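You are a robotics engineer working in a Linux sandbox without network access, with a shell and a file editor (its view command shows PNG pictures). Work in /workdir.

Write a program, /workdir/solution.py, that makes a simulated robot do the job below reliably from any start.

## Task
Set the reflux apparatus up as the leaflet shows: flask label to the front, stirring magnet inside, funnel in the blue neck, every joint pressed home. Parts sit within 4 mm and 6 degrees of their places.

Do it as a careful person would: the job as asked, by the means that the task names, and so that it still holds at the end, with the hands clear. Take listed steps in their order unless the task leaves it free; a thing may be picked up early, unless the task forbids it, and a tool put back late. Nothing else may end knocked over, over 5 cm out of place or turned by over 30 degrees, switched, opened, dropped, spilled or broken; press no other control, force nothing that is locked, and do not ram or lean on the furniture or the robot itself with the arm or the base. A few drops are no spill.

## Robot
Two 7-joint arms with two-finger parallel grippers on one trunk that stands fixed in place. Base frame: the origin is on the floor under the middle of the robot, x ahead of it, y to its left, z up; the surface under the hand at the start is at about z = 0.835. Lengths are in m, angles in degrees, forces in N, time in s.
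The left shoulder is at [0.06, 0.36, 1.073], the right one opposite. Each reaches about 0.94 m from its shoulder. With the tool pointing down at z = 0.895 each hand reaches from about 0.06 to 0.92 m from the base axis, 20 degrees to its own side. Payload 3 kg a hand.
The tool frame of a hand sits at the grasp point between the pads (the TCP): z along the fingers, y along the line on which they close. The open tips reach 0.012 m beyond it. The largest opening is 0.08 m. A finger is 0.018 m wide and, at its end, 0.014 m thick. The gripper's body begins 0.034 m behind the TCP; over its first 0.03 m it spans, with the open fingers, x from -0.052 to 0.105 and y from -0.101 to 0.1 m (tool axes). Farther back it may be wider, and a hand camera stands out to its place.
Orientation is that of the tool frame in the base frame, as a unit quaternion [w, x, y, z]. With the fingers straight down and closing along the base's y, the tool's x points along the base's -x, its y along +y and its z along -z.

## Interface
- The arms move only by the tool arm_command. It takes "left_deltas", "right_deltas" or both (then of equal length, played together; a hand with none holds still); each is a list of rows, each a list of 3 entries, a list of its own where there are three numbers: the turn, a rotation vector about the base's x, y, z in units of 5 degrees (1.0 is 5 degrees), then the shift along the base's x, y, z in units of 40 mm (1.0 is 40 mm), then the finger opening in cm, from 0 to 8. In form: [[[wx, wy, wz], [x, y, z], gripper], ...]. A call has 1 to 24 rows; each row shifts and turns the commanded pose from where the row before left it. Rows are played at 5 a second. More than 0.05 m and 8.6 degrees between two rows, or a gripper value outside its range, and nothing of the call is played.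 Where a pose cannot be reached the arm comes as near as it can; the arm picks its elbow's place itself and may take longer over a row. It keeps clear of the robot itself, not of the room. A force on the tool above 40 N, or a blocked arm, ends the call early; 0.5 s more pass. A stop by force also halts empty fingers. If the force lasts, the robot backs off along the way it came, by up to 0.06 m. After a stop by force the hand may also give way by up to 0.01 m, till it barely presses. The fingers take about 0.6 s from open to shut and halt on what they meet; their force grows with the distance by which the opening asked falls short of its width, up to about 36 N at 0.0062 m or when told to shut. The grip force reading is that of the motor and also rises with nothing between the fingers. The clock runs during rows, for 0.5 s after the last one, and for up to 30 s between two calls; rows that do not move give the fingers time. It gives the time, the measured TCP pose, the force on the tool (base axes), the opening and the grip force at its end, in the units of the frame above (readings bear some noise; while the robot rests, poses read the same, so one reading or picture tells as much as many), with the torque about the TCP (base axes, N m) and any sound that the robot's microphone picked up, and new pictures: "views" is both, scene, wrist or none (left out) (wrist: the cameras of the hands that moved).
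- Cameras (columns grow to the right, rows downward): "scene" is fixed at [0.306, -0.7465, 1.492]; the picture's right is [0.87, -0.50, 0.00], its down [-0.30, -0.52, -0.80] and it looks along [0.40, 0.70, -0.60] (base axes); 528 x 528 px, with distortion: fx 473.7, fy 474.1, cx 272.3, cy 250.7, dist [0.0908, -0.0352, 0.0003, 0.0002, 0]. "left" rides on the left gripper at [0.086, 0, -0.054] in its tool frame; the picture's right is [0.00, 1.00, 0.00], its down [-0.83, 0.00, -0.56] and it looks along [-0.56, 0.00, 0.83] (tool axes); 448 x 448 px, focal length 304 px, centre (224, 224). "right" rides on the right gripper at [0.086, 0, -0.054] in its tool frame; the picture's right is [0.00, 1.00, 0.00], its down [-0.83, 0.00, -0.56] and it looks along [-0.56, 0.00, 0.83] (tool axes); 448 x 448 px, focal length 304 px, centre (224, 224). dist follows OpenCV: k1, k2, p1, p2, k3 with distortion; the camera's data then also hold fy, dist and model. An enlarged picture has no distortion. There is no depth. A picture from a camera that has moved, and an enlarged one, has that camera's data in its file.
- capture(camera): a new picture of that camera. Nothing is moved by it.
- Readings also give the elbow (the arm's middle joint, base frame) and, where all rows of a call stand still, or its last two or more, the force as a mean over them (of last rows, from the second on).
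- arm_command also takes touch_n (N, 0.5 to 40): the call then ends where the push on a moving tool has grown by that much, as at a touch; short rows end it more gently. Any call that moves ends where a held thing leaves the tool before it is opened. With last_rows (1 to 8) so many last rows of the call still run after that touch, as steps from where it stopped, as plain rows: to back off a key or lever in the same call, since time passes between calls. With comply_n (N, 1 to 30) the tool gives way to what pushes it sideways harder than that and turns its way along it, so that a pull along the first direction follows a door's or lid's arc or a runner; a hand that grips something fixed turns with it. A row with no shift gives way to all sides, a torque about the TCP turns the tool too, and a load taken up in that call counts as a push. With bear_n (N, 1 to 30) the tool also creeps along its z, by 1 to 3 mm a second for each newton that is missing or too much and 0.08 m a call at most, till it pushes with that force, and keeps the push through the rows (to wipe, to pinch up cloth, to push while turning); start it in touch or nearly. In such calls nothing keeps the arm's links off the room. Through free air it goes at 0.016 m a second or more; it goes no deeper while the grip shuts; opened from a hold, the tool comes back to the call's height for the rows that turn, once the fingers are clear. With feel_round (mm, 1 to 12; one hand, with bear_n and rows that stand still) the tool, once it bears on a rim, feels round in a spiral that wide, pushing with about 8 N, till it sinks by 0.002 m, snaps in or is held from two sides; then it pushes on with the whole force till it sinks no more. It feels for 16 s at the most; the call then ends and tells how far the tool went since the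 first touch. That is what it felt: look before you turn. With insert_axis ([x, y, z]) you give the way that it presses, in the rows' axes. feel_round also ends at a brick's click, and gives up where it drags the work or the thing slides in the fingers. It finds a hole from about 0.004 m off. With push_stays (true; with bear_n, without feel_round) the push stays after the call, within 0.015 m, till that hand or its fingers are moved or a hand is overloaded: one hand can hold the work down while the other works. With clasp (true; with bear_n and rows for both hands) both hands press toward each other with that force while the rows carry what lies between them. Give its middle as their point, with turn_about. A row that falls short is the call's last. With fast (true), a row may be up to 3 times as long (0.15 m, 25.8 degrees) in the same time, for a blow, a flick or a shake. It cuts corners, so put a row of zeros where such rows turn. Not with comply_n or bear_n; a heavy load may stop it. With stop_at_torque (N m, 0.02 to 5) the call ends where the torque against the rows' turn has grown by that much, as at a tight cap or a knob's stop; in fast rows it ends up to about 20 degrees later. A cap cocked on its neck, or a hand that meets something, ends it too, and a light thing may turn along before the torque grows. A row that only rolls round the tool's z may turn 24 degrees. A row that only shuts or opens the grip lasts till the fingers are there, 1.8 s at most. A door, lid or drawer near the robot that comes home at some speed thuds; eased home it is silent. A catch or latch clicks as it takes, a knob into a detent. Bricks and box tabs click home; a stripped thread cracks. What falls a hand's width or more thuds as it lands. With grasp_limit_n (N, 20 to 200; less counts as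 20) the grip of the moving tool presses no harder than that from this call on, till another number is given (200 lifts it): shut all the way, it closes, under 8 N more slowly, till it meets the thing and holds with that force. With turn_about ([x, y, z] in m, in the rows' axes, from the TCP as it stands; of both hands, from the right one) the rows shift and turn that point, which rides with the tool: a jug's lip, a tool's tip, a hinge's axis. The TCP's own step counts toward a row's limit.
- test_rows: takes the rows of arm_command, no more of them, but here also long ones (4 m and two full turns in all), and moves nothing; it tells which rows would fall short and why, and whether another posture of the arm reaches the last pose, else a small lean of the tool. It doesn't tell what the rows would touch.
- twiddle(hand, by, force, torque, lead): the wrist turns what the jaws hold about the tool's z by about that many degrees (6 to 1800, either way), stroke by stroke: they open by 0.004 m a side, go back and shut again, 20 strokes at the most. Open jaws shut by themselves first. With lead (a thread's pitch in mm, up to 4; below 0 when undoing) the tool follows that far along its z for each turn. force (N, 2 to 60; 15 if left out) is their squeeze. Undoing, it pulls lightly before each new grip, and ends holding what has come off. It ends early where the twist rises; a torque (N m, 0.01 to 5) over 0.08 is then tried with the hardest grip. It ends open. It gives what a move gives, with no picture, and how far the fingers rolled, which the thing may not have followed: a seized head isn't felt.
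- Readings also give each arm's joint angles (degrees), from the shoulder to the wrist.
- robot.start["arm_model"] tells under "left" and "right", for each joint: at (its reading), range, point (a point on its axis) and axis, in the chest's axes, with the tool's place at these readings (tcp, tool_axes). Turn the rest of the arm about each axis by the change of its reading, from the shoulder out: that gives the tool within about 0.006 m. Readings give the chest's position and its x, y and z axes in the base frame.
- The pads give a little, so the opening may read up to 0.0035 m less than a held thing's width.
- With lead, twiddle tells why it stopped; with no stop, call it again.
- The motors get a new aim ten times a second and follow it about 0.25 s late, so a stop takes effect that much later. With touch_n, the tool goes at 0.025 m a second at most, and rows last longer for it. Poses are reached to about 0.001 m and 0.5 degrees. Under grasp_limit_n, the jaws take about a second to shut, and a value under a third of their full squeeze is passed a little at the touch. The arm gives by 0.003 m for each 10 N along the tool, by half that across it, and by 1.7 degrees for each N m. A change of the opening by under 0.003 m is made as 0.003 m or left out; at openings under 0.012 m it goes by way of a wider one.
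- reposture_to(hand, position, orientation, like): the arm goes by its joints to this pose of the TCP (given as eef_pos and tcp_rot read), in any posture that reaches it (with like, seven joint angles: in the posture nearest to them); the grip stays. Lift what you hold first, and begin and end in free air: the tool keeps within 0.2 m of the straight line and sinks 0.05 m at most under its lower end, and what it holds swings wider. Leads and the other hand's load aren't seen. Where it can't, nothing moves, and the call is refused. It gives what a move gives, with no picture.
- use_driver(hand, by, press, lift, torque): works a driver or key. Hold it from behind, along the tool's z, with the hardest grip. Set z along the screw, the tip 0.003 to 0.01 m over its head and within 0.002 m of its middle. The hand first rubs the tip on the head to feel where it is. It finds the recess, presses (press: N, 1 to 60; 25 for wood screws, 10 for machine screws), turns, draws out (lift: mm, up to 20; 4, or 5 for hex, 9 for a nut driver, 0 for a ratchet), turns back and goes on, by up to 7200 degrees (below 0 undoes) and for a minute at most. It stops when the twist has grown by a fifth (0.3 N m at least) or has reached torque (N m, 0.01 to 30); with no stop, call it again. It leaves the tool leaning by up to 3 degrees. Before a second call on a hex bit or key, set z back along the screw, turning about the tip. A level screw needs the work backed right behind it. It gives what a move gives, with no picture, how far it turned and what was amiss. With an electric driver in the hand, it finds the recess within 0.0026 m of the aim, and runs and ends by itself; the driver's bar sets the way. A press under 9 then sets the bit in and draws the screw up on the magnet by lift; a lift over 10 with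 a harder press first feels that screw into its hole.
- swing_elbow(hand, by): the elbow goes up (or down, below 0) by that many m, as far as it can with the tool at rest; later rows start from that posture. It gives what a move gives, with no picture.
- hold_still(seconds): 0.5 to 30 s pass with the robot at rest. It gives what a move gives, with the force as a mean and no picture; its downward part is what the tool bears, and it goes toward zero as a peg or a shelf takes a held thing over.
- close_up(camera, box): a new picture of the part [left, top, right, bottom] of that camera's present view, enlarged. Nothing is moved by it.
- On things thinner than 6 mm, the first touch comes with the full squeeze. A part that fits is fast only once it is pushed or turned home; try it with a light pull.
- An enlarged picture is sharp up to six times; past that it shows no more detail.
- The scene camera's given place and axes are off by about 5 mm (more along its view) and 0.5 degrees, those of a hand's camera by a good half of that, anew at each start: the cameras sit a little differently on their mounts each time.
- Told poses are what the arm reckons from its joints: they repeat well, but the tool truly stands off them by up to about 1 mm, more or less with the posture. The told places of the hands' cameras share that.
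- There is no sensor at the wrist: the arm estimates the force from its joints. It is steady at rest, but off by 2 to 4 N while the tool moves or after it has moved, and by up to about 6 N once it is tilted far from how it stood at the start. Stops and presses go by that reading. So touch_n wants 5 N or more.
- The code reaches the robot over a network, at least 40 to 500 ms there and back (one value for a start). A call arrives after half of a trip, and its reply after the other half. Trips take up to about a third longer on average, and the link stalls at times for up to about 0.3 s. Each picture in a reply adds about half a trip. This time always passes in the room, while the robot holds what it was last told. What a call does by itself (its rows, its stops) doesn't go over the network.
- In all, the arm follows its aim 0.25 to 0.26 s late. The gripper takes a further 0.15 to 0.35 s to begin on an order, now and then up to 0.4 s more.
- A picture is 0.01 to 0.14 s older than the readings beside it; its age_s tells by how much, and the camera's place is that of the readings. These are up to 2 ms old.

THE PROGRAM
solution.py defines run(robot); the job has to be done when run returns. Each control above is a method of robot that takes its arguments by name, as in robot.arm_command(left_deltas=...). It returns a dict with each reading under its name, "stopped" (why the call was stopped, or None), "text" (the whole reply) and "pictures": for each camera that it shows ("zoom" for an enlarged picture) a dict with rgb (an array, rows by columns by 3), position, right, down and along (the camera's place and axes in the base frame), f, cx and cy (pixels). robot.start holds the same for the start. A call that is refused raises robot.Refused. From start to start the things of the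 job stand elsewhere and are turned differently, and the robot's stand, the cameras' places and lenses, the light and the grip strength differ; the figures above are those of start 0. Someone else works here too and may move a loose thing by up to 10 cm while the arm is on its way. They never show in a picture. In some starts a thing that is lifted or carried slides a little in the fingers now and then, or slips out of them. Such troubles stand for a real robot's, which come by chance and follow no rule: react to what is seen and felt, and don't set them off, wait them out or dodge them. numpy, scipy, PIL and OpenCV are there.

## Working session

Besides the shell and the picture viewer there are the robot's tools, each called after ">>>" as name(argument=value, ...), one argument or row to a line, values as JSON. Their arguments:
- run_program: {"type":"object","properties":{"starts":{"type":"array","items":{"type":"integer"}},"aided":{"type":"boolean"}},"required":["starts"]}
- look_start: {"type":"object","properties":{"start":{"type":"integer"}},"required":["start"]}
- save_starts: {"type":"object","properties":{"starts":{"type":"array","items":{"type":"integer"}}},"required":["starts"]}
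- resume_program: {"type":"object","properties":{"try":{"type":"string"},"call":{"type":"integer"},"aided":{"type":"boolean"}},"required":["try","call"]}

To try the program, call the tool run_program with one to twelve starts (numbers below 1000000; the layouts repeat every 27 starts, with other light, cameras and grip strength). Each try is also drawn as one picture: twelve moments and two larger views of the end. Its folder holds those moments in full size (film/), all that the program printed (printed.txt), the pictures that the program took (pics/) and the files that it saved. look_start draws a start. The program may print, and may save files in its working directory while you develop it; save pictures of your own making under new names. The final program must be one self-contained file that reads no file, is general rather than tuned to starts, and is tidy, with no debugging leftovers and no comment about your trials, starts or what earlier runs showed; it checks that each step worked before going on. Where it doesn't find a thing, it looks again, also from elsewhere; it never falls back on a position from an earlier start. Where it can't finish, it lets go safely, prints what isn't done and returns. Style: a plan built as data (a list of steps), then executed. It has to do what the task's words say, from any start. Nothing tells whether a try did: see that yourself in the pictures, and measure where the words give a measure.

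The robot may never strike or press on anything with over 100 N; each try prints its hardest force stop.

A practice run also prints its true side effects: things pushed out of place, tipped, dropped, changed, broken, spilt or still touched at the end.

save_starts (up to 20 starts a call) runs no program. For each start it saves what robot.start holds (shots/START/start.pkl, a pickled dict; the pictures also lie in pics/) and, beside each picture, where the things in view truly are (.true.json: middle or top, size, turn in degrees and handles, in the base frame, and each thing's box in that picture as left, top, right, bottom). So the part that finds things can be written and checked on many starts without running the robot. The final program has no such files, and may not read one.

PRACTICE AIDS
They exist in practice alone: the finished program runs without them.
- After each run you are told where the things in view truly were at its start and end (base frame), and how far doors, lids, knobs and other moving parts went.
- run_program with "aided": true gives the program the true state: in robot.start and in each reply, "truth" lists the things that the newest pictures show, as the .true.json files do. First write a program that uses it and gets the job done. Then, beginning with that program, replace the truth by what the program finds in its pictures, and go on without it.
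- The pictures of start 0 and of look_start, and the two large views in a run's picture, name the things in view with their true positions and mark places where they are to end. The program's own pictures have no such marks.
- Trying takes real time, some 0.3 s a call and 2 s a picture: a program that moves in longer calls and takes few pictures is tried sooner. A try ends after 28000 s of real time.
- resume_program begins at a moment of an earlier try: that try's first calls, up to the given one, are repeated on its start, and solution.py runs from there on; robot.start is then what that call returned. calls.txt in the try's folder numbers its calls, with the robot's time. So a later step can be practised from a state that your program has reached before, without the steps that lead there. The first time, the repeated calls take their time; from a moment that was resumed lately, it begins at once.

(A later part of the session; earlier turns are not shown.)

```bash
cd /workdir && cat src/c_fit.py; cat exp/tail.py; cat tools/dry.py
```

```text
# ---------------------------------------------------------------- pictures and pose fitting

class Lens:
    """How a hand's camera truly sits: its turn from the told axes, and the TCP's place in its own axes."""

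    def __init__(self, turn=np.eye(3), tcp=inverse(MOUNT)[:3, 3]):
        self.turn, self.tcp = turn, tcp

    def pose(self, told_axes, tcp):
        R = told_axes @ self.turn
        return frame(R, tcp - R @ self.tcp)


class View:
    """A picture with its camera's pose, and the placed shapes (the hands) that may hide things in it."""

    def __init__(self, picture, tcp=np.zeros(3), lens=Lens(), screens=()):
        u, _, w = np.linalg.svd(np.stack([picture["right"], picture["down"], picture["along"]], 1))
        self.told_axes, self.told_eye, self.tcp = u @ w, np.array(picture["position"]), tcp
        self.pose = lens.pose(self.told_axes, tcp)
        self.rgb = np.asarray(picture["rgb"])
        self.size = self.rgb.shape[0]
        self.f, self.centre = picture["f"], np.array([picture["cx"], picture["cy"]])
        self.screens = list(screens)

    @property
    def eye(self):
        return self.pose[:3, 3]

    def project(self, points):
        """Pixel coordinates and depth."""
        q = (np.asarray(points) - self.eye) @ self.pose[:3, :3]
        return q[..., :2] / np.maximum(q[..., 2:], 1e-3) * self.f + self.centre, q[..., 2]

    def rays(self, pixels):
        xy = (np.asarray(pixels, float) - self.centre) / self.f
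        return unit(np.concatenate([xy, np.ones_like(xy[..., :1])], -1)) @ self.pose[:3, :3].T

    def tones(self, pixels, blur):
        """The blurred picture, its bright end compressed, at a two-dimensional array of pixel coordinates."""
        low = np.clip(pixels.min((0, 1)) - 3 * blur - 2, 0, self.size - 2).astype(int)
        high = np.clip(pixels.max((0, 1)) + 3 * blur + 3, low + 2, self.size).astype(int)
        image = cv2.GaussianBlur(compress(self.rgb[low[1]:high[1], low[0]:high[0]]), (0, 0), max(blur, 0.6))
        at = (pixels - low - 0.5).astype(np.float32)
        return cv2.remap(image, at[..., 0], at[..., 1], cv2.INTER_LINEAR, borderMode=cv2.BORDER_REPLICATE)

    def sees(self, points, others=(), border=3, screened=True):
        """Which points lie in the picture and are hidden by none of the placed shapes."""
        pixels, depth = self.project(points)
        seen = (depth > 0.02) & (pixels > border).all(1) & (pixels < self.size - border).all(1)
        rays, reach = unit(points - self.eye), norm(points - self.eye)
        for shape, T in [*(self.screens if screened else ()), *others]:
            to_shape = apply(T, shape.middle) - self.eye
            along = rays @ to_shape
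            near = seen & (to_shape @ to_shape - along ** 2 < shape.extent ** 2) & (along - shape.extent < reach)
            if near.any():
                seen[near] = shape.cast(apply(inverse(T), self.eye), rays[near] @ T[:3, :3])[0] > reach[near] - 0.5 * MM
        return seen


def compress(rgb):
    return np.sqrt((np.asarray(rgb, np.float32) + 8) / 263)


def changed_share(before, after):
    """The share of a view's middle that looks different in a second view from the same place."""
    first, second = (cv2.GaussianBlur(compress(view.rgb).mean(2), (0, 0), 4) for view in (before, after))
    change, border = second - first, before.size // 8
    return np.mean(abs(change - np.median(change))[border:-border, border:-border] > 0.025)


def visible_edges(shape, T, view, step, others):
    """Edge points of a placed shape: place, pixel, pixel normal and the materials on both sides."""
    eye = apply(inverse(T), view.eye)
    points, tangents = shape.outline(eye, step)
    count = len(points)
    extra, marks = shape.marked(eye, step)
    points = np.vstack([points, extra])
    tangents = np.vstack([tangents, unit(marks[:, 3:6] - marks[:, :3])])
    rays, reach = unit(points - eye), norm(points - eye)
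    across = cross(rays, tangents)
    sunk = np.repeat([1.5 * MM, 3.5 * MM], [count, len(extra)])
    keep = (norm(across) > 0.25) & (shape.cast(eye, rays, 0.1 * MM)[0] > reach - sunk)
    across = unit(across)
    ahead, behind = (shape.cast(eye, unit(points[:count] + sign * 0.2 * MM * across[:count] - eye))[1]
                     for sign in (1, -1))
    inward = (across[count:] * marks[:, 9:12]).sum(1) > 0
    ahead = np.r_[ahead, np.where(inward, marks[:, 12], marks[:, 13])].astype(int)
    behind = np.r_[behind, np.where(inward, marks[:, 13], marks[:, 12])].astype(int)
    keep &= ahead != behind
    points, tangents, across = apply(T, points[keep]), tangents[keep] @ T[:3, :3].T, across[keep] @ T[:3, :3].T
    seen = view.sees(points + across * MM, others) & view.sees(points - across * MM, others)
    points, tangents, across = points[seen], tangents[seen], across[seen]
    pixels = view.project(points)[0]
    normals = unit(view.project(points + tangents * 0.1 * MM)[0] - pixels)[:, ::-1] * [1, -1]
    normals *= np.sign((normals * (view.project(points + across * 0.1 * MM)[0] - pixels)).sum(1))[:, None]
    return points, pixels, normals, ahead[keep][seen], behind[keep][seen]


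class EdgeProfiles:
    """Edge strength across every model edge of every view, as a function of a small change of pose."""

    BINS = 24

    def __init__(self, shape, T, views, centre, reach, step, others):
        motions, strengths, pitches, view_of = [np.zeros((0, 6))], [np.zeros((0, 2 * self.BINS + 1))], [], []
        for k, view in enumerate(views):
            points, pixels, normals, ahead, behind = visible_edges(shape, T, view, step, others)
            if len(points) == 0:
                continue
            depth = view.project(points)[1]
            metres = np.median(depth) / view.f
            pitch = max(0.5, reach / metres / self.BINS)
            offsets = np.arange(-self.BINS - 1, self.BINS + 2) * pitch
            grid = pixels[:, None] + normals[:, None] * offsets[:, None]
            along = (normals[:, ::-1] * [1, -1])[:, None] * max(1.0, 0.3 * step / metres)
            blur = max(0.5, 0.7 * pitch)
            tones = view.tones(np.vstack([grid - along, grid, grid + along]), blur).reshape(3, len(grid), -1, 3).mean(0)
            slope = (tones[:, 2:] - tones[:, :-2]) / (2 * pitch) * np.hypot(blur, 0.8) * 2.5
            size = norm(slope)
            expected = unit(compress(COLOURS[ahead]) - compress(COLOURS[behind]))
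            agree = np.maximum((slope * expected[:, None]).sum(2) / (size + 1e-6), 0)
            unsure = np.where((ahead == NOTHING) | (behind == NOTHING), 0.4, 0.1)[:, None]
            strengths.append(size * (unsure + (1 - unsure) * agree ** 2))
            xy = (pixels - view.centre) / view.f
            push = np.c_[normals, -(normals * xy).sum(1)] @ view.pose[:3, :3].T * (view.f / depth / pitch)[:, None]
            motions.append(np.c_[push, cross(points - centre, push)])
            pitches += [pitch * metres] * len(points)
            view_of += [k] * len(points)
        self.motion, self.raw = np.vstack(motions), np.vstack(strengths)
        self.strength = self.raw ** 2 / (self.raw ** 2 + 0.12 ** 2)
        self.pitch, self.view_of = np.array(pitches), np.array(view_of, int)

    def search(self, mean, root, rng):
        """The change of pose, drawn from a Gaussian and then narrowed, that meets the most edges."""
        rows = np.arange(len(self.motion))[::1 + len(self.motion) // 500]
        centre, spread = np.zeros(6), np.eye(6)
        for width in (2.5, 2.0, 1.5, 1.0):
            table = ndimage.gaussian_filter1d(self.strength[rows], width, axis=1)
            table[:, [0, -1]] = table.mean()
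            draws = centre + rng.standard_normal((1500, 6)) @ spread.T
            bins = np.clip(np.rint((mean + draws @ root.T) @ self.motion[rows].T) + self.BINS, 0, 2 * self.BINS)
            score = table[np.arange(len(rows)), bins.astype(int)].mean(1) - 0.002 * (draws ** 2).sum(1)
            best = draws[np.argsort(-score)[:25]]
            centre, spread = best[:5].mean(0), np.linalg.cholesky(np.cov(best.T) + 0.002 * np.eye(6))
        return mean + root @ best[0]

    def settle(self, change, mean, information, width):
        """Robust least squares onto the nearest strong edges; gives the change and its information."""
        low, mid, high = self.raw[:, :-2], self.raw[:, 1:-1], self.raw[:, 2:]
        peaks = np.where((mid > low) & (mid >= high), self.strength[:, 1:-1] * np.sqrt(mid), 0)
        places = np.arange(1 - self.BINS, self.BINS) + np.clip(
            0.5 * (high - low) / np.maximum(2 * mid - low - high, 1e-9), -0.5, 0.5)
        worth = min(1.0, 40 * len(set(self.view_of)) / len(self.motion))
        for sigma in np.geomspace(width, max(width / 3, 0.2 * MM), 8):
            bins = np.maximum(sigma / self.pitch, 1.2)
            gap = places - (self.motion @ change)[:, None]
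            pull = peaks * np.exp(-0.5 * (gap / bins[:, None]) ** 2)
            total = pull.sum(1) + 1e-9
            weight = worth * total / (total + 0.1) / bins ** 2
            normal = (self.motion * weight[:, None]).T @ self.motion + information
            change = change + np.linalg.solve(normal, self.motion.T @ (weight * (pull * gap).sum(1) / total)
                                              + information @ (mean - change))
        return change, normal

    def support(self, change):
        """For each edge point, how strong an edge lies on it."""
        gap = abs(np.arange(-self.BINS, self.BINS + 1) - (self.motion @ change)[:, None])
        return (self.strength * (gap <= np.maximum(0.5 * MM / self.pitch, 1.6)[:, None])).max(1)


class Fit:
    """A fitted pose, the share of its edges that the views show, and how loosely they fix it (m)."""

    def __init__(self, pose, quality=0.0, by_view=(), looseness=1.0):
        self.pose, self.quality, self.by_view, self.looseness = pose, quality, by_view, looseness


def fit_pose(shape, T, views, shift=3 * MM, tilt=5.0, others=(), axes=np.eye(3), pivot=None, step=None):
    """Refine a pose from the edges in the views.

    shift (m) and tilt (degrees) are the expected errors along and about the given axes, at the pivot.
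    """
    pivot = shape.middle if pivot is None else np.asarray(pivot, float)
    extent = shape.extent + norm(pivot - shape.middle)
    step = step or float(np.clip(extent / 20, 1 * MM, 3 * MM))
    shift, tilt = np.ones(3) * shift, np.ones(3) * np.radians(tilt)
    root = np.zeros((6, 6))
    root[:3, :3], root[3:, 3:] = axes * shift, axes * tilt
    information = np.linalg.inv(root @ root.T)
    wide = max(2.0 * np.hypot(shift.max(), 0.7 * extent * np.median(tilt)), 2 * MM)
    first, rng, result = T, np.random.default_rng(0), Fit(T)
    for stage, reach in enumerate((wide, max(wide / 3, 2 * MM), 1.5 * MM)):
        centre = apply(T, pivot)
        mean = np.r_[apply(first, pivot) - centre, rotvec(first[:3, :3] @ T[:3, :3].T)]
        edges = EdgeProfiles(shape, T, views, centre, reach, step, others)
        if len(edges.motion) < 12:
            return Fit(T)
        change = edges.search(mean, root, rng) if stage == 0 else np.zeros(6)
        change, normal = edges.settle(change, mean, information, reach / (8, 4, 4)[stage])
        T = shifted(turned_about(T, Rotation.from_rotvec(change[3:]).as_matrix(), centre), change[:3])
        support = edges.support(change)
        by_view = [support[edges.view_of == k].mean() if (edges.view_of == k).sum() >= 8 else np.nan
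                   for k in range(len(views))]
        result = Fit(T, support.mean(), by_view, np.sqrt(np.linalg.eigvalsh(np.linalg.inv(normal)[:3, :3])[-1]))
    return result


# ---------------------------------------------------------------- camera calibration

def find_tcp(views, close_ups, opening):
    """The TCP's place in a camera's axes, from the lines that show on the fingers."""
    lines, half = Shape(), opening / MM / 2
    for side, (start, end, face, inward, *materials) in itertools.product((1, -1), FINGER_LINES):
        lines.mark(*(np.add(point, (0, half, 0)) * (1, side, 1) for point in (start, end)), face,
                   np.multiply(inward, (1, side, 1)), *materials)
    lines.bounds = -np.array([9, half + 10, 8]) * MM, np.array([9, half + 10, 8]) * MM
    told = np.mean([(view.tcp - view.told_eye) @ view.told_axes for view in views], 0)
    views, close_ups = [[copy.copy(view) for view in group] for group in (views[:3], close_ups)]
    for view in views + close_ups:
        view.pose, view.screens = np.eye(4), []
    fits = []
    for start in (told, Lens().tcp, *(Lens().tcp + 3 * MM * np.vstack([np.eye(3), -np.eye(3)]))):
        T = fit_pose(lines, frame(MOUNT[:3, :3].T, start), views + close_ups, 1.8 * MM, 0.2, pivot=np.zeros(3), step=0.5 * MM).pose
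        fits.append(fit_pose(lines, T, close_ups, 0.6 * MM, 0.2, pivot=np.zeros(3), step=0.5 * MM))
    return max(fits, key=lambda fit: fit.quality).pose[:3, 3]


def matched_rays(views):
    """Rays (camera axes) of the features that two views share, with the numbers of the views."""
    sift, features, matches = cv2.SIFT_create(2000, contrastThreshold=0.01, enable_precise_upscale=True), [], []
    for view in views:
        mask = np.full((view.size,) * 2, 255, np.uint8)
        mask[290:, :130] = mask[290:, 318:] = 0
        points, marks = sift.detectAndCompute((compress(view.rgb).mean(2) * 250).astype(np.uint8), mask)
        small = [k for k, point in enumerate(points) if point.size < 12]
        features.append((view.rays(np.reshape([points[k].pt for k in small], (-1, 2)) + 0.5),
                         marks[small] if small else None))
    for i, j in itertools.combinations(range(len(views)), 2):
        if min(len(features[i][0]), len(features[j][0])) < 10:
            continue
        pairs = [(a.queryIdx, a.trainIdx) for a, b in cv2.BFMatcher().knnMatch(features[i][1], features[j][1], k=2)
                 if a.distance < 0.8 * b.distance]
        a, b = (features[k][0][column] for k, column in zip((i, j), np.reshape(pairs, (-1, 2)).astype(int).T))
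        normal, base = cross(a, b), views[j].eye - views[i].eye
        reach = np.array([dot(cross(base, ray), normal) / (dot(normal, normal) + 1e-12) for ray in (b, a)])
        good = (abs(unit(normal) @ base) < 0.012) & (reach > 0.15).all(0) & (reach < 0.9).all(0)
        matches += [(i, j, u @ views[i].pose[:3, :3], v @ views[j].pose[:3, :3], r)
                    for u, v, r in zip(a[good], b[good], np.hypot(*reach)[good])]
    return [np.array(column) for column in zip(*matches)]


def find_turns(views, lenses):
    """The turn of each hand's camera that makes the rays to common features meet; views: (hand, view)."""
    hands = np.array([HANDS.index(hand) for hand, _ in views])
    told, tcps = (np.array([getattr(view, key) for _, view in views]) for key in ("told_axes", "tcp"))
    offsets = np.array([lenses[hand].tcp for hand, _ in views])
    i, j, a, b, reach = matched_rays([view for _, view in views])

    def misses(x, scale):
        R = told @ Rotation.from_rotvec(x[:6].reshape(2, 3)[hands] * 1e-3).as_matrix()
< truncated lines 264-275 >
...={'calls':0,'job':None,'pic':0,'t0':time.time()}
_LOG=open('log.txt','w');_print=print
def _log(*a):
    j=_S['job'];_print('[%d %.0fs c%.0f]'%(_S['calls'],j.rig.readings['time'] if j else 0,time.process_time()),*a,flush=True,file=_LOG)
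def print(*a):
    _log('!!',*a)
    if str(a[0]).startswith('Not done'): _print(str(a[0])[:60])
def _mm(v): return (np.asarray(v)*1e3).round(1)
def _d(A,B): d,a=separation(A,B);return '%.1fmm %.1fd'%(d*1e3,a)
def _overlay(tag,views,shape,T,others=()):
    ims=[]
    for view in views[:4]:
        im=view.rgb.copy();d=np.linalg.norm(apply(T,shape.middle)-view.eye)
        for q in visible_edges(shape,T,view,max(6*d/view.f,0.0003),others)[1]: cv2.circle(im,(int((q[0]-.5)*16),int((q[1]-.5)*16)),14,(255,0,255),-1,cv2.LINE_AA,4)
        ims.append(im)
    os.makedirs('ov',exist_ok=True);cv2.imwrite('ov/%04d_%s.jpg'%(_S['calls'],tag.replace(' ','_')),np.hstack(ims)[...,::-1])
def _wrap(cls,name,after=None,before=None):
    f=getattr(cls,name) if cls else globals()[name]
    def g(*a,**k):
        st=before(*a,**k) if before else None
        r=f(*a,**k)
        if after: after(r,st,*a,**k)
        return r
    if cls: setattr(cls,name,g)
    else: globals()[name]=g
def _call(r,st,rig,control,**k):
    _S['calls']+=1
    if r.get('stopped'): _log('  STOP',control,r['stopped'][:18]+r['stopped'][40:].replace('on the tool changed by as much as was asked','TOUCH').split('; the comma')[0][:90],{h:r[h+'_ft_force'] for h in HANDS if h+'_deltas' in k and h+'_ft_force' in r})
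    if r.get('heard'): _log('  HEARD',r['heard'])
_wrap(Rig,'call',_call)
_REC=open('rec.pkl','wb')
def _mv(r,st,rig,h,*a,**k):
    if not r['stopped']: pickle.dump((_S['calls'],h,rig.aim[h],rig.tool(h),rig.joints(h),rig.force(h),np.array(rig.readings[h+'_moment']),k.get('rest',0)),_REC);_REC.flush()
_wrap(Rig,'move',_mv)
def _refit(r,st,name,T,views,world,shift):
    _log('  refit',name,'q%.2f'%r.quality,_d(T@frame(p=PARTS[name].shape.middle),r.pose@frame(p=PARTS[name].shape.middle)),_err(name,r.pose));_overlay('refit_'+name+'_%.2f'%r.quality,views,PARTS[name].shape,r.pose)
_wrap(None,'refit',_refit)
def _fup(r,st,name,T,views,others,shift):
    if len(views)>1: _log('  host',name,'q%.2f'%r.quality,np.array(r.by_view),_mm(r.pose[:3,3]-T[:3,3]),'%.1fd'%separation(T,r.pose)[1]);_overlay('host_'+name,views,PARTS[name].shape,r.pose,others)
_wrap(None,'fit_upright',_fup)
def _fh(r,st,j,views):
    T=j.held_pose();_log('  held',j.held.name,'q%.2f'%r,'tip',_mm(T[:3,3]-st[:3,3]),'%.1fd'%separation(T,st)[1],'w%.1f'%(j.rig.width(j.held.hand)*1e3),_err(j.held.name,T));_overlay('held_'+j.held.name,views,PARTS[j.held.name].shape,T)
_wrap(Bench,'fit_held',_fh,lambda j,*a:j.held_pose())
def _part(r,st,S,name='block',region=None):
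    T=r[0].pose;_log('  search',name,len(S.views),'q%.2f m%.2f'%(r[0].quality,r[1]),_mm(apply(T,PARTS[name].shape.middle)),T[:3,2],'%.0f'%heading(T[:3,0]),_err(name,T))
_wrap(Search,'part',_part);_wrap(Search,'block',_part)
def _sv(j,names,views,*a):
    pickle.dump(dict(names=names,args=a,poses={n:T for n,(s,T) in j.world.things.items()},tower=j.tower,views=[(v.rgb,v.pose,v.f,v.centre,v.tcp,v.told_axes) for v in views]),open('search_%d.pkl'%_S['calls'],'wb'))
_wrap(Bench,'search',None,_sv)
def _hd(h): return '%s tilt%.0f cost%.2f key%s open%.0f'%(h.hand,angle_between(h.tool[:3,2],-EZ),h.cost,h.key,h.opening*1e3)
_wrap(Job,'take',None,lambda j,n,h:_log(' take',n,_hd(h)))
_wrap(Job,'put_down',None,lambda j,spot=None,*a:_log(' put_down',j.held.name,spot is not None and _mm(spot[:3,3])))
_wrap(Job,'nudge',None,lambda j,n,s:_log(' nudge',n,s.hand,'%.2f'%s.worth,len(s.tools),_d(s.tools[0],s.tools[-1])))
_wrap(Job,'drag',None,lambda j,n,s:s and _log(' drag',s.hand,'%.2f'%s.worth,_d(s.tools[0],s.tools[-1])))
_wrap(Job,'block_goal',lambda r,st,j:_log(' goal',_mm(r[0][:3,3]),r[2]))
_wrap(Job,'line_up',lambda r,st,j,n:_log(' lined',_hd(r)))
def _state(j,hand):
    if not j.held: return ''
    try: s=j.seat_for_held();T=j.held_pose()
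    except KeyError: return ''
    return 'tip-seat %s %.1fd'%(_mm(T[:3,3]-s[:3,3]),separation(T,s)[1])
_wrap(Job,'press',lambda r,st,j,h,idle,n,*a:_log('  pressed',j.rig.clicks[n:],'locked',sum(j.rig.clicks),j.doubtful,_state(j,h)))
_wrap(None,'changed_share',lambda r,st,a,b:(_log('  changed %.3f'%r),cv2.imwrite('ov/%04d_drop.jpg'%_S['calls'],np.hstack([a.rgb,b.rgb])[...,::-1])))
_wrap(Job,'insert',lambda r,st,j,h:_log('  inserted',_state(j,h.hand)))
_wrap(Rig,'sink',lambda r,st,rig,h,*a:_log('  sunk',_state(_S['job'],h),'w%.1f'%(rig.width(h)*1e3)))
def _tinit(self,*a):
    Exception.__init__(self,*a);_log('!!',type(self).__name__,str(self)[:150])
Trouble.__init__=_tinit
for _n in ('take','nudge','put_down','line_up','drag','make_room'): _wrap(Job,_n,None,lambda j,*a:_save(j,_S.get('k',0),'sub'))
def _dump(tag,j,views,**k):
    os.makedirs('dump',exist_ok=True)
    pickle.dump(dict(k,poses={n:T for n,(s,T) in j.world.things.items()},held=j.held and tuple(j.held),tools={h:j.rig.tool(h) for h in HANDS},widths={h:j.rig.width(h) for h in HANDS},truth=j.rig.readings.get('truth'),
        views=[(v.rgb,v.pose,v.f,v.centre,v.tcp,v.told_axes) for v in views]),open('dump/%04d_%s.pkl'%(_S['calls'],tag.replace(' ','_')),'wb'))
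_wrap(Bench,'fit_held',None,lambda j,views:_dump('held_'+j.held.name,j,views))
_NAME={'block':'heating block','magnet':'stirring magnet','dial':'dial thermometer','flask':'three-neck flask','adaptor':'thermometer adaptor','sleeve':'rubber sleeve','thermometer':'stem thermometer','funnel':'dropping funnel','stopper':'funnel stopper','condenser':'coil condenser','drying tube':'drying tube','bung':'vented bung'}
def _err(name,T):
    t=[t for t in _S['job'].rig.readings.get('truth') or [] if t['name']==_NAME[name]]
    return 'err%s'%_mm(apply(T,PARTS[name].shape.middle*EZ if name=='flask' else PARTS[name].shape.middle)-t[0]['centre']).round().astype(int)+(' yaw%+.0f'%wrap(heading(T[:3,0])+90-t[0]['yaw']) if PARTS[name].period==360 and t[0]['tilt']<25 else '') if t else ''
_wrap(Rig,'give_way',lambda r,st,rig,h,idle,drop,**k:_log('   gw %.1f'%(drop*1e3),_state(_S['job'],h) or _mm(rig.tool(h)[:3,3]),'dF',(rig.force(h)-idle).round(1),'F',rig.force(h).round(1),'M',np.array(rig.readings[h+'_moment']),'w%.1f'%(rig.width(h)*1e3)))
_wrap(Rig,'feel',lambda r,st,rig,h:_log('  felt',_state(_S['job'],h)))
_wrap(Job,'press_again',lambda r,st,j,n:n in j.tower and _log(' press_again',n,r))
def _save(j,k,tag='ck'):
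    pickle.dump(dict(k=k,calls=_S['calls'],poses={n:T for n,(s,T) in j.world.things.items()},tower=j.tower,lost=j.lost,held=j.held and tuple(j.held),
        lenses={h:(l.turn,l.tcp) for h,l in j.rig.lenses.items()},aim=j.rig.aim,locked=sum(j.rig.clicks),doubtful=j.doubtful,site=j.site,source=j.source and tuple(j.source),jaws=j.rig.jaws,readings={a:b for a,b in j.rig.readings.items() if a!='pictures'}),open('%s_%d.pkl'%(tag,_S['calls']),'wb'))
def _attempt(j,step):
    _S['job']=j;_log('STEP',step.text);_S['k']=[s.text for s in _PLAN].index(step.text);_save(j,_S['k'])
_wrap(Job,'attempt',None,_attempt)
_PLAN=list(PLAN);_run=run
def run(robot):
    global Job,PLAN
    if 'arm_model' not in robot.start or robot.start['time']>0:
        c=pickle.load(open(open('/workdir/resume.txt').read().strip(),'rb'));robot.start={**c['readings'],**robot.start};J=Job
        def Job(robot):
            j=J(robot);j.tower,j.lost,j.held=c['tower'],c['lost'],c['held'] and Held(*c['held']);j.rig.aim,j.rig.jaws=c['aim'],c['jaws'];j.rig.clicks=[1]*c['locked'];j.doubtful=c.get('doubtful',[]);j.site=c.get('site');j.source=c.get('source') and Hold(*c['source'])
            j.rig.lenses={h:Lens(*l) for h,l in c['lenses'].items()}
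            j.world=World({n:(PARTS[n].shape if n in PARTS else FURNITURE.get(n,LEAFLET),T) for n,T in c['poses'].items()});return j
        PLAN=PLAN[c['k']:];_S['calls']=c['calls']
    try: _run(robot)
    except Exception: _log('CRASH',traceback.format_exc()[-1500:]);_print('CRASH')
    _save(_S['job'],len(_PLAN));_log('END real %.0fs open %d rss %d'%(time.time()-_S['t0'],_S['job'].open_joints(),__import__('resource').getrusage(0).ru_maxrss/1024))
# dry.py [-q] CASE... : kinematic dry run. CASE = gN (ground truth 0-11), rN (random), or runs/…/ck.pkl
__name__='x'
exec(open('/workdir/tools/det.py').read())
import traceback
FAST='-f' in sys.argv
def hd(h): return '%s%.0f/%.1f%s'%(h.hand[0],angle_between(h.tool[:3,2],-EZ),h.cost,'S' if h.key and h.key[0] else '')
class _R:
    class Refused(Exception): pass
    start=pickle.load(open('/workdir/shots/0/start.pkl','rb'))
OUT=[]
def say(*a): OUT.append(' '.join(map(str,a)))
class FakeRig(Rig):
    fake=0.02
    def setq(self,hand,q):
        T=self.arms[hand].pose(q);self.readings[hand+'_joint angles']=q;self.readings[hand+'_eef_pos']=T[:3,3];self.readings[hand+'_tcp_rot']=np.roll(Rotation.from_matrix(T[:3,:3]).as_quat(),1)
    def move(self,hand,goal,step=.02,rest=0,gently=0,**k):
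        a=self.aim[hand];d,an=separation(a,goal);q=self.joints(hand);bad=False
        for s in np.linspace(0,1,2+int(d/.04+an/15))[1:]:
            q,st=self.arms[hand].follow(q,blend(a,goal,s));bad|=not np.isfinite(st)
        if bad: say('!limit')
        self.setq(hand,q);self.aim[hand]=goal;return {'stopped':None}
    def grip(self,hand,opening,**k):
        self.jaws[hand]=float(np.clip(opening,0,OPEN));self.readings[hand+'_grip_width']=self.fake if k else self.jaws[hand];return self.width(hand)
    def travel(self,hand,path,goal): self.setq(hand,path[-1]);self.aim[hand]=self.tool(hand)
    def look(self,*a,**k): return None
class Dry(Job):
    def confirm(self,*a,**k): return []
    def fit_held(self,v): return 1
    def find_lost(self): self.lost=set()
    def observe(self,name,stations,mouth):
        for tool,q in stations: self.barred.append(q);self.go(OTHER[self.held.hand],tool,q);self.barred.pop()
        self.seen=True;return True
    def line_up(self,name):
        if not self.held: self.fetch(name)
        if FAST: 
            ways=self.ways_to(seat_in(self.world,name),PARTS[name].dip+GATE)
            if ways: self.go(self.held.hand,shifted(ways[0].tool,ways[0].rise*EZ),ways[0].q);say('>'+hd(ways[0]));return ways[0]
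        self.seen=False;h=super().line_up(name);say('>'+hd(h)+('' if self.seen else ' !BLIND'));return h
    def take(self,name,hold): self.rig.fake=hold.width-2*MM;say('take',name[:4],hd(hold));super().take(name,hold)
    def put_down(self,*a): say('put');super().put_down(*a)
    def nudge(self,name,s): say('nudge',name[:4],'%.1f'%s.worth,'%.0fmm%.0fd'%tuple(np.multiply(separation(s.tools[0],s.tools[-1]),(1e3,1))));super().nudge(name,s)
    def drag(self,name,s):
        self.rig.fake=.02
        if s: say('drag%s%.0f'%(s.hand[0],angle_between(s.tools[0][:3,2],-EZ)),'%.0fmm%.0fd'%tuple(np.multiply(separation(s.tools[0],s.tools[-1]),(1e3,1))))
        super().drag(name,s)
    def insert(self,hold): self.rig.move(hold.hand,hold.tool);self.rig.clicks+=[1]*(self.held.name not in UNLOCKED);return np.zeros(3)
changed_share=lambda a,b:1
def _ti(self,*a): Exception.__init__(self,*a);say('!'+type(self).__name__,str(self)[:44])
Trouble.__init__=_ti
def random_world(seed):
    rng=np.random.default_rng(seed);room=np.array([.625+rng.choice([-.05,0,0,.05]),-.29-rng.choice([0,0,.05,.1,.15,.2]),TABLE])
    W=World({n:(sh,frame(p=room)) for n,sh in FURNITURE.items()})
    W.things['leaflet']=(LEAFLET,frame(turn(EZ,rng.uniform(-7,7)),room+(rng.uniform(.34,.41),rng.uniform(.04,.18),0)))
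    small=(-.06,.24,-.12,.38)
    box={'block':(-.016,.32,.23,.49),'flask':(.015,.12,.4,.52),'dial':(-.04,.28,.2,.69),'funnel':(-.05,.15,-.04,.2),'condenser':(-.06,.23,-.12,.36)}
    W.put('thermometer',frame(p=room+(.151,.591,.003)))
    for n in ('block','flask','sleeve','magnet','funnel','condenser','dial','drying tube','adaptor','stopper','bung'):
        P=PARTS[n];x0,x1,y0,y1=box.get(n,small);stand=rng.random()
        if n in('stopper','bung','adaptor') and rng.random()<.15: x1=.3
        for _ in range(999):
            R=turn(EZ,rng.uniform(0,360));xy=np.array([rng.uniform(x0,x1),rng.uniform(y0,y1)]);z=0
            if n=='block' and rng.random()<.7: xy=np.array([rng.uniform(0,.19),rng.uniform(.23,.32)])
            if n=='block' or (n=='flask' and stand<.3): pass
            elif n=='sleeve' and stand<.9: xy=np.array([rng.uniform(-.013,.013),rng.uniform(-.09,-.01)]);z=.028
            elif n=='magnet':
                R=R@turn(EY,90);xy=np.array([0,-.099]) if stand<.65 else np.array([rng.uniform(-.011,.011),rng.uniform(-.12,.035)]);z=.028
                if stand<.65: R=turn(EY,90)
            elif n=='funnel' and stand<.4: W.put(n,frame(turn(EZ,180),room+(.11,.08,.0125)));break
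            elif n=='condenser' and stand<.12: pass
            else: R=R@turn(EY,P.lying[0])@turn(EZ,rng.uniform(0,360) if n=='flask' else rng.choice([90,-90])+180*(n=='x'))
            T=frame(R,room+(*xy,0)-(R@(P.shape.middle*EZ))*(1,1,0));sk=apply(T,P.shape.skin(.004));T=shifted(T,(TABLE+z-sk[:,2].min())*EZ);sk=apply(T,P.shape.skin(.004))
            if W.without('counter',*['racks']*(z>0)).clearance(sk)>.001 and on_counter(W,apply(T,P.shape.middle),.02): W.put(n,T);break
        else: return random_world(seed+10000)
    return W
def case(c):
    j=Dry(_R());j.rig.__class__=FakeRig;k=1
    for h in HANDS:
        q,s=j.rig.arms[h].postures(PARK[h][None],1);j.rig.setq(h,q[0,0]);j.rig.aim[h]=PARK[h]
    if c[0]=='g':
        W,G=gtworld(int(c[1:]))
        for n,T in G.items(): W.put(n,T)
    elif c[0]=='r' and c[1].isdigit(): W=random_world(int(c[1:]))
    else:
        d=pickle.load(open(glob.glob('/workdir/runs/'+c)[0],'rb'));k=d['k'];j.tower=d['tower'];j.rig.clicks=[1]*sum(n not in UNLOCKED for n in j.tower)
        W=World({n:(PARTS[n].shape if n in PARTS else FURNITURE.get(n,LEAFLET),T) for n,T in d['poses'].items()})
    j.world=W;return j,k
def dry(c):
    j,k=case(c);del OUT[:];t0=time.time();res='OK'
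    for step in PLAN[k:]:
        say('|');last=len(OUT)
        pickle.dump(dict(k=PLAN.index(step),tower=j.tower,poses={n:T for n,(s,T) in j.world.things.items()}),open('/workdir/runs/dry/%s_%d.pkl'%(c.replace('/','_'),PLAN.index(step)),'wb'))
        try: tr=j.attempt(step._replace(tries=min(step.tries,3)))
        except Exception: tr=True;say(traceback.format_exc()[-900:])
        if tr: res='FAIL at %s'%step.part;break
        if len(OUT)==last+2 and not any('!' in o for o in OUT[last:]): OUT[last:]=[OUT[last][5:]+OUT[last+1]]
    print(c,res,'%.0fs'%(time.time()-t0),' '.join(OUT),flush=True)
os.makedirs('/workdir/runs/dry',exist_ok=True)
if sys.argv[0].endswith('dry.py'):
    for c in sys.argv[1:]:
        if c[0]!='-': dry(c)
def exact(c):
    j,k=case(c);d=pickle.load(open(glob.glob('/workdir/runs/'+c)[0],'rb'))
    j.rig.readings.update(d['readings']);j.rig.aim,j.rig.jaws=d['aim'],d['jaws'];j.held=d['held'] and Held(*d['held']);j.site=d.get('site');j.source=d.get('source') and Hold(*d['source'])
    return j,k
```

```bash
cd /workdir && cat /tmp/srchA.txt /tmp/srchB.txt; sed -n 95,298p src/a_geom.py; cat tools/ed.py
```

```text
036s15 flas q0.70 m0.43 e2/0d; ?ther q0.79 m0.68 e1/0d; ?funn q0.58 m0.43 e2/0d; ?dial q0.79 m0.74 e1/0d; 27s
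035s28 flas q0.71 m0.49 e1/0d; ?ther q0.77 m0.59 e2/1d; magn q0.60 m0.49 e1/0d; 30s
035s30 ?flas q0.83 m0.53 e1/0d; ?ther q0.86 m0.74 e1/0d; 40s

def angle_between(a, b):
    return float(np.degrees(np.arccos(np.clip(unit(a) @ unit(b), -1, 1))))


def angle_about(axis, a, b):
    """The turn (degrees) about a unit axis that takes the direction a toward b."""
    return np.degrees(np.arctan2(dot(cross(a, b), axis), dot(a, b) - dot(a, axis) * dot(b, axis)))


def heading(v):
    return float(np.degrees(np.arctan2(v[1], v[0])))


def wrap(degrees, period=360.0):
    return (degrees + period / 2) % period - period / 2


def separation(A, B):
    """Distance (m) and angle (degrees) between two frames."""
    return (float(norm(A[:3, 3] - B[:3, 3])),
            float(np.degrees(norm(rotvec(A[:3, :3].T @ B[:3, :3])))))


def blend(A, B, share):
    """The frame that lies this share of the straight way from A to B."""
    R = Rotation.from_rotvec(share * rotvec(B[:3, :3] @ A[:3, :3].T)).as_matrix()
    return frame(R @ A[:3, :3], A[:3, 3] + share * (B[:3, 3] - A[:3, 3]))


# ---------------------------------------------------------------- shapes

NOTHING, WHITE, GLASS, BLUE, GREEN, RED, YELLOW, ORANGE, STEEL, GREY, BLACK, NAVY = range(12)
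COLOURS = np.array([[45, 45, 45], [215, 215, 210], [120, 125, 125], [25, 70, 170], [30, 150, 60],
                    [190, 30, 25], [220, 190, 40], [175, 115, 70], [165, 160, 158], [150, 155, 160],
                    [25, 25, 25], [25, 45, 75]], float)


class Shape:
    """A rigid thing made of cone frustums and boxes, with lines marked on it. Sizes are given in mm."""

    def __init__(self):
        self.cones = np.zeros((0, 10))
        self.boxes = []
        self.marks = np.zeros((0, 14))
        self.hollow = None
        self._skin = {}

    def lathe(self, profile, base=(0, 0, 0), axis=EZ):
        """Add a turned body; the profile is a list of (z0, z1, r0, r1, material)."""
        axis = unit(axis)
        for z0, z1, r0, r1, material in profile:
            start = (np.asarray(base, float) + axis * z0) * MM
            self.cones = np.vstack([self.cones, [*start, *axis, (z1 - z0) * MM, r0 * MM, r1 * MM, material]])
        return self

    def box(self, low, high, material, R=np.eye(3), base=(0, 0, 0)):
        low, high = np.asarray(low, float), np.asarray(high, float)
        self.boxes.append((frame(R, (R @ (low + high) / 2 + base) * MM), abs(high - low) / 2 * MM, material))
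        return self

    def bore(self, profile, base=(0, 0, 0)):
        """Hollow out a turned body. It counts for distances, not for what is seen."""
        self.hollow = (self.hollow or Shape()).lathe([(*row, NOTHING) for row in profile], base)
        return self

    def mark(self, start, end, face, inward, inside, outside):
        """Add a border between two materials on a face; inward points to the first material."""
        self.marks = np.vstack([self.marks, [*np.multiply(start, MM), *np.multiply(end, MM),
                                             *unit(face), *unit(inward), inside, outside]])
        return self

    def ring(self, centre, radius, inside, outside, face=EZ):
        R = axes_from(face)
        a = np.linspace(0, 2 * np.pi, 49)
        spokes = np.outer(np.cos(a), R[:, 0]) + np.outer(np.sin(a), R[:, 1])
        rim = np.asarray(centre, float) + spokes * radius * 1.0014
        for k in range(48):
            self.mark(rim[k], rim[k + 1], face, -spokes[k] - spokes[k + 1], inside, outside)
        return self

    def border(self, corners, inside, outside, face=EZ):
        for start, end in zip(corners, np.roll(corners, -1, 0)):
            self.mark(start, end, face, np.mean(corners, 0) - (start + end) / 2, inside, outside)
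        return self

    def cast(self, origin, rays, shrink=0.0):
        """Distance to the first surface along each unit ray, and its material."""
        hits, materials = [np.full((len(rays), 1), 9.0)], [[NOTHING]]
        with np.errstate(all="ignore"):
            if len(self.cones):
                axis, length = self.cones[:, 3:6], self.cones[:, 6]
                slope = (self.cones[:, 8] - self.cones[:, 7]) / length
                o = origin - self.cones[:, :3]
                oz, dz = (o * axis).sum(1), rays @ axis.T
                radius = self.cones[:, 7] - shrink * np.hypot(1, slope) + slope * oz
                a = 1 - dz * dz * (1 + slope * slope)
                b = rays @ o.T - dz * (oz + slope * radius)
                c = (o * o).sum(1) - oz * oz - radius * radius
                t = (-b - np.sqrt(b * b - a * c)) / a
                z = oz + t * dz
                t = np.where((z >= shrink) & (z <= length - shrink) & (t > 0), t, 9.0)
                cap = (np.where(dz > 0, shrink, length - shrink) - oz) / dz
                hits.append(np.minimum(t, np.where(((a * cap + 2 * b) * cap + c <= 0) & (cap > 0), cap, 9.0)))
                materials.append(self.cones[:, 9])
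            for T, half, material in self.boxes:
                o, d = (origin - T[:3, 3]) @ T[:3, :3], rays @ T[:3, :3]
                middle, reach = -o / d, (half - shrink) / abs(d)
                near, far = (middle - reach).max(1), (middle + reach).min(1)
                hits.append(np.where((near <= far) & (near > 0), near, 9.0)[:, None])
                materials.append([material])
        hits = np.hstack(hits)
        return hits.min(1), np.concatenate(materials).astype(int)[hits.argmin(1)]

    def distance(self, points):
        """Signed distance of points from the shape."""
        best, line = np.full(len(points), 9.0), None
        for cone in self.cones:
            axis, (length, r0, r1) = cone[3:6], cone[6:9]
            if line is None or axis @ line[3:6] < 0.999 or norm(cross(cone[:3] - line[:3], axis)) > 1e-6:
                line, d = cone, points - cone[:3]
                height = d @ axis
                radial = np.sqrt(np.maximum(np.einsum("ij,ij->i", d, d) - height * height, 0))
            z = height - (cone[:3] - line[:3]) @ axis
            across = radial - r0 - (r1 - r0) / length * np.clip(z, 0, length)
            along = abs(z - length / 2) - length / 2
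            outside = np.sqrt(np.maximum(across, 0) ** 2 + np.maximum(along, 0) ** 2)
            best = np.minimum(best, np.where(outside > 0, outside, across))
        for T, half, _ in self.boxes:
            q = abs((points - T[:3, 3]) @ T[:3, :3]) - half
            best = np.minimum(best, norm(np.maximum(q, 0)) + np.minimum(q.max(1), 0))
        return np.maximum(best, -self.hollow.distance(points)) if self.hollow else best

    def bounds(self):
        """The low and the high corner of a box round the shape."""
        corners = [apply(T, half * sign) for T, half, _ in self.boxes for sign in itertools.product((1, -1), repeat=3)]
        for cone, sign in itertools.product(self.cones, (1, -1)):
            spread = sign * np.sqrt(np.maximum(1 - cone[3:6] ** 2, 0))
            corners += [cone[:3] + cone[7] * spread, cone[:3] + cone[6] * cone[3:6] + cone[8] * spread]
        return np.min(corners, 0), np.max(corners, 0)

    @property
    def middle(self):
        return (self.bounds[0] + self.bounds[1]) / 2

    @property
    def extent(self):
        return float(norm(self.bounds[1] - self.bounds[0]) / 2)

    def skin(self, step=0.003):
        """Points that cover the surface."""
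        if step not in self._skin:
            points = []
            for cone in self.cones:
                R, (length, r0, r1) = axes_from(cone[3:6]), cone[6:9]
                rows = [(s * length, r0 + s * (r1 - r0))
                        for s in np.linspace(0, 1, 2 + int(np.hypot(length, r1 - r0) / step))]
                rows += [(z, r) for z, rim in ((0, r0), (length, r1)) for r in np.arange(0, rim, step)]
                for z, r in rows:
                    a = np.linspace(0, 2 * np.pi, 4 * (1 + int(1.6 * r / step)), endpoint=False)
                    points.append(np.c_[r * np.cos(a), r * np.sin(a), np.full(len(a), z)] @ R.T + cone[:3])
            for T, half, _ in self.boxes:
                ticks = [np.linspace(-h, h, 2 + int(2 * h / step)) for h in half]
                for k in range(3):
                    face = ticks[:k] + [ticks[k][[0, -1]]] + ticks[k + 1:]
                    points.append(apply(T, np.stack(np.meshgrid(*face), -1).reshape(-1, 3)))
            points = np.unique(np.vstack(points).round(6), axis=0)
            self._skin[step] = points[self.distance(points) > -0.5 * MM]
        return self._skin[step]

    def outline(self, eye, step):
        """Points and tangents of all the lines that may show as edges from this eye."""
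        lines, points, tangents = [], [], []
        for cone in self.cones:
            base, axis, (length, r0, r1) = cone[:3], cone[3:6], cone[6:9]
            R = axes_from(axis, eye - base)
            e = (eye - base) @ R
            cos = (r0 + (r1 - r0) / length * e[2]) / max(e[0], 1e-9)
            if abs(cos) < 1:
                for sign in (1, -1):
                    spoke = R @ [cos, sign * np.sqrt(1 - cos * cos), 0]
                    lines.append((base + r0 * spoke, base + r1 * spoke + length * axis))
            for z, r in ((0, r0), (length, r1)):
                a = np.linspace(0, 2 * np.pi, max(6, int(2 * np.pi * r / step)), endpoint=False)
                points.append(base + z * axis + r * (np.outer(np.cos(a), R[:, 0]) + np.outer(np.sin(a), R[:, 1])))
                tangents.append(np.outer(-np.sin(a), R[:, 0]) + np.outer(np.cos(a), R[:, 1]))
        for T, half, _ in self.boxes:
            for k, a, b in itertools.product(range(3), (1, -1), (1, -1)):
                lines.append(apply(T, [half * np.insert([a, b], k, end) for end in (1, -1)]))
        for start, end in lines:
            n = max(1, int(round(norm(end - start) / step)))
            points.append(start + np.outer((np.arange(n) + 0.5) / n, end - start))
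            tangents.append(np.tile(unit(end - start), (n, 1)))
        return np.vstack(points + [np.zeros((0, 3))]), np.vstack(tangents + [np.zeros((0, 3))])

    def marked(self, eye, step):
        """Points on the marks that face this eye, each with the row of its mark."""
        marks = self.marks[(unit(eye - self.marks[:, :3]) * self.marks[:, 6:9]).sum(1) > 0.2]
        run = np.r_[0, np.cumsum(norm(marks[:, 3:6] - marks[:, :3]))]
        at = np.arange(step / 2, run[-1], step)
        k = np.searchsorted(run, at) - 1
        marks = marks[k]
        return marks[:, :3] + unit(marks[:, 3:6] - marks[:, :3]) * (at - run[k])[:, None], marks
def sub(path, old, new, count=1):
    path='/workdir/'+(path if '.' in path else 'src/'+path+'.py'); s=open(path).read()
    assert s.count(old)>=1, ('missing',path,old[:60])
    assert count==0 or s.count(old)==count, ('count',s.count(old),old[:60])
    open(path,'w').write(s.replace(old,new))
def between(path, start, end, new):
    path='/workdir/'+(path if '.' in path else 'src/'+path+'.py'); s=open(path).read()
    i=s.index(start); j=s.index(end,i+1) if end else len(s)
    open(path,'w').write(s[:i]+new+s[j:])
```

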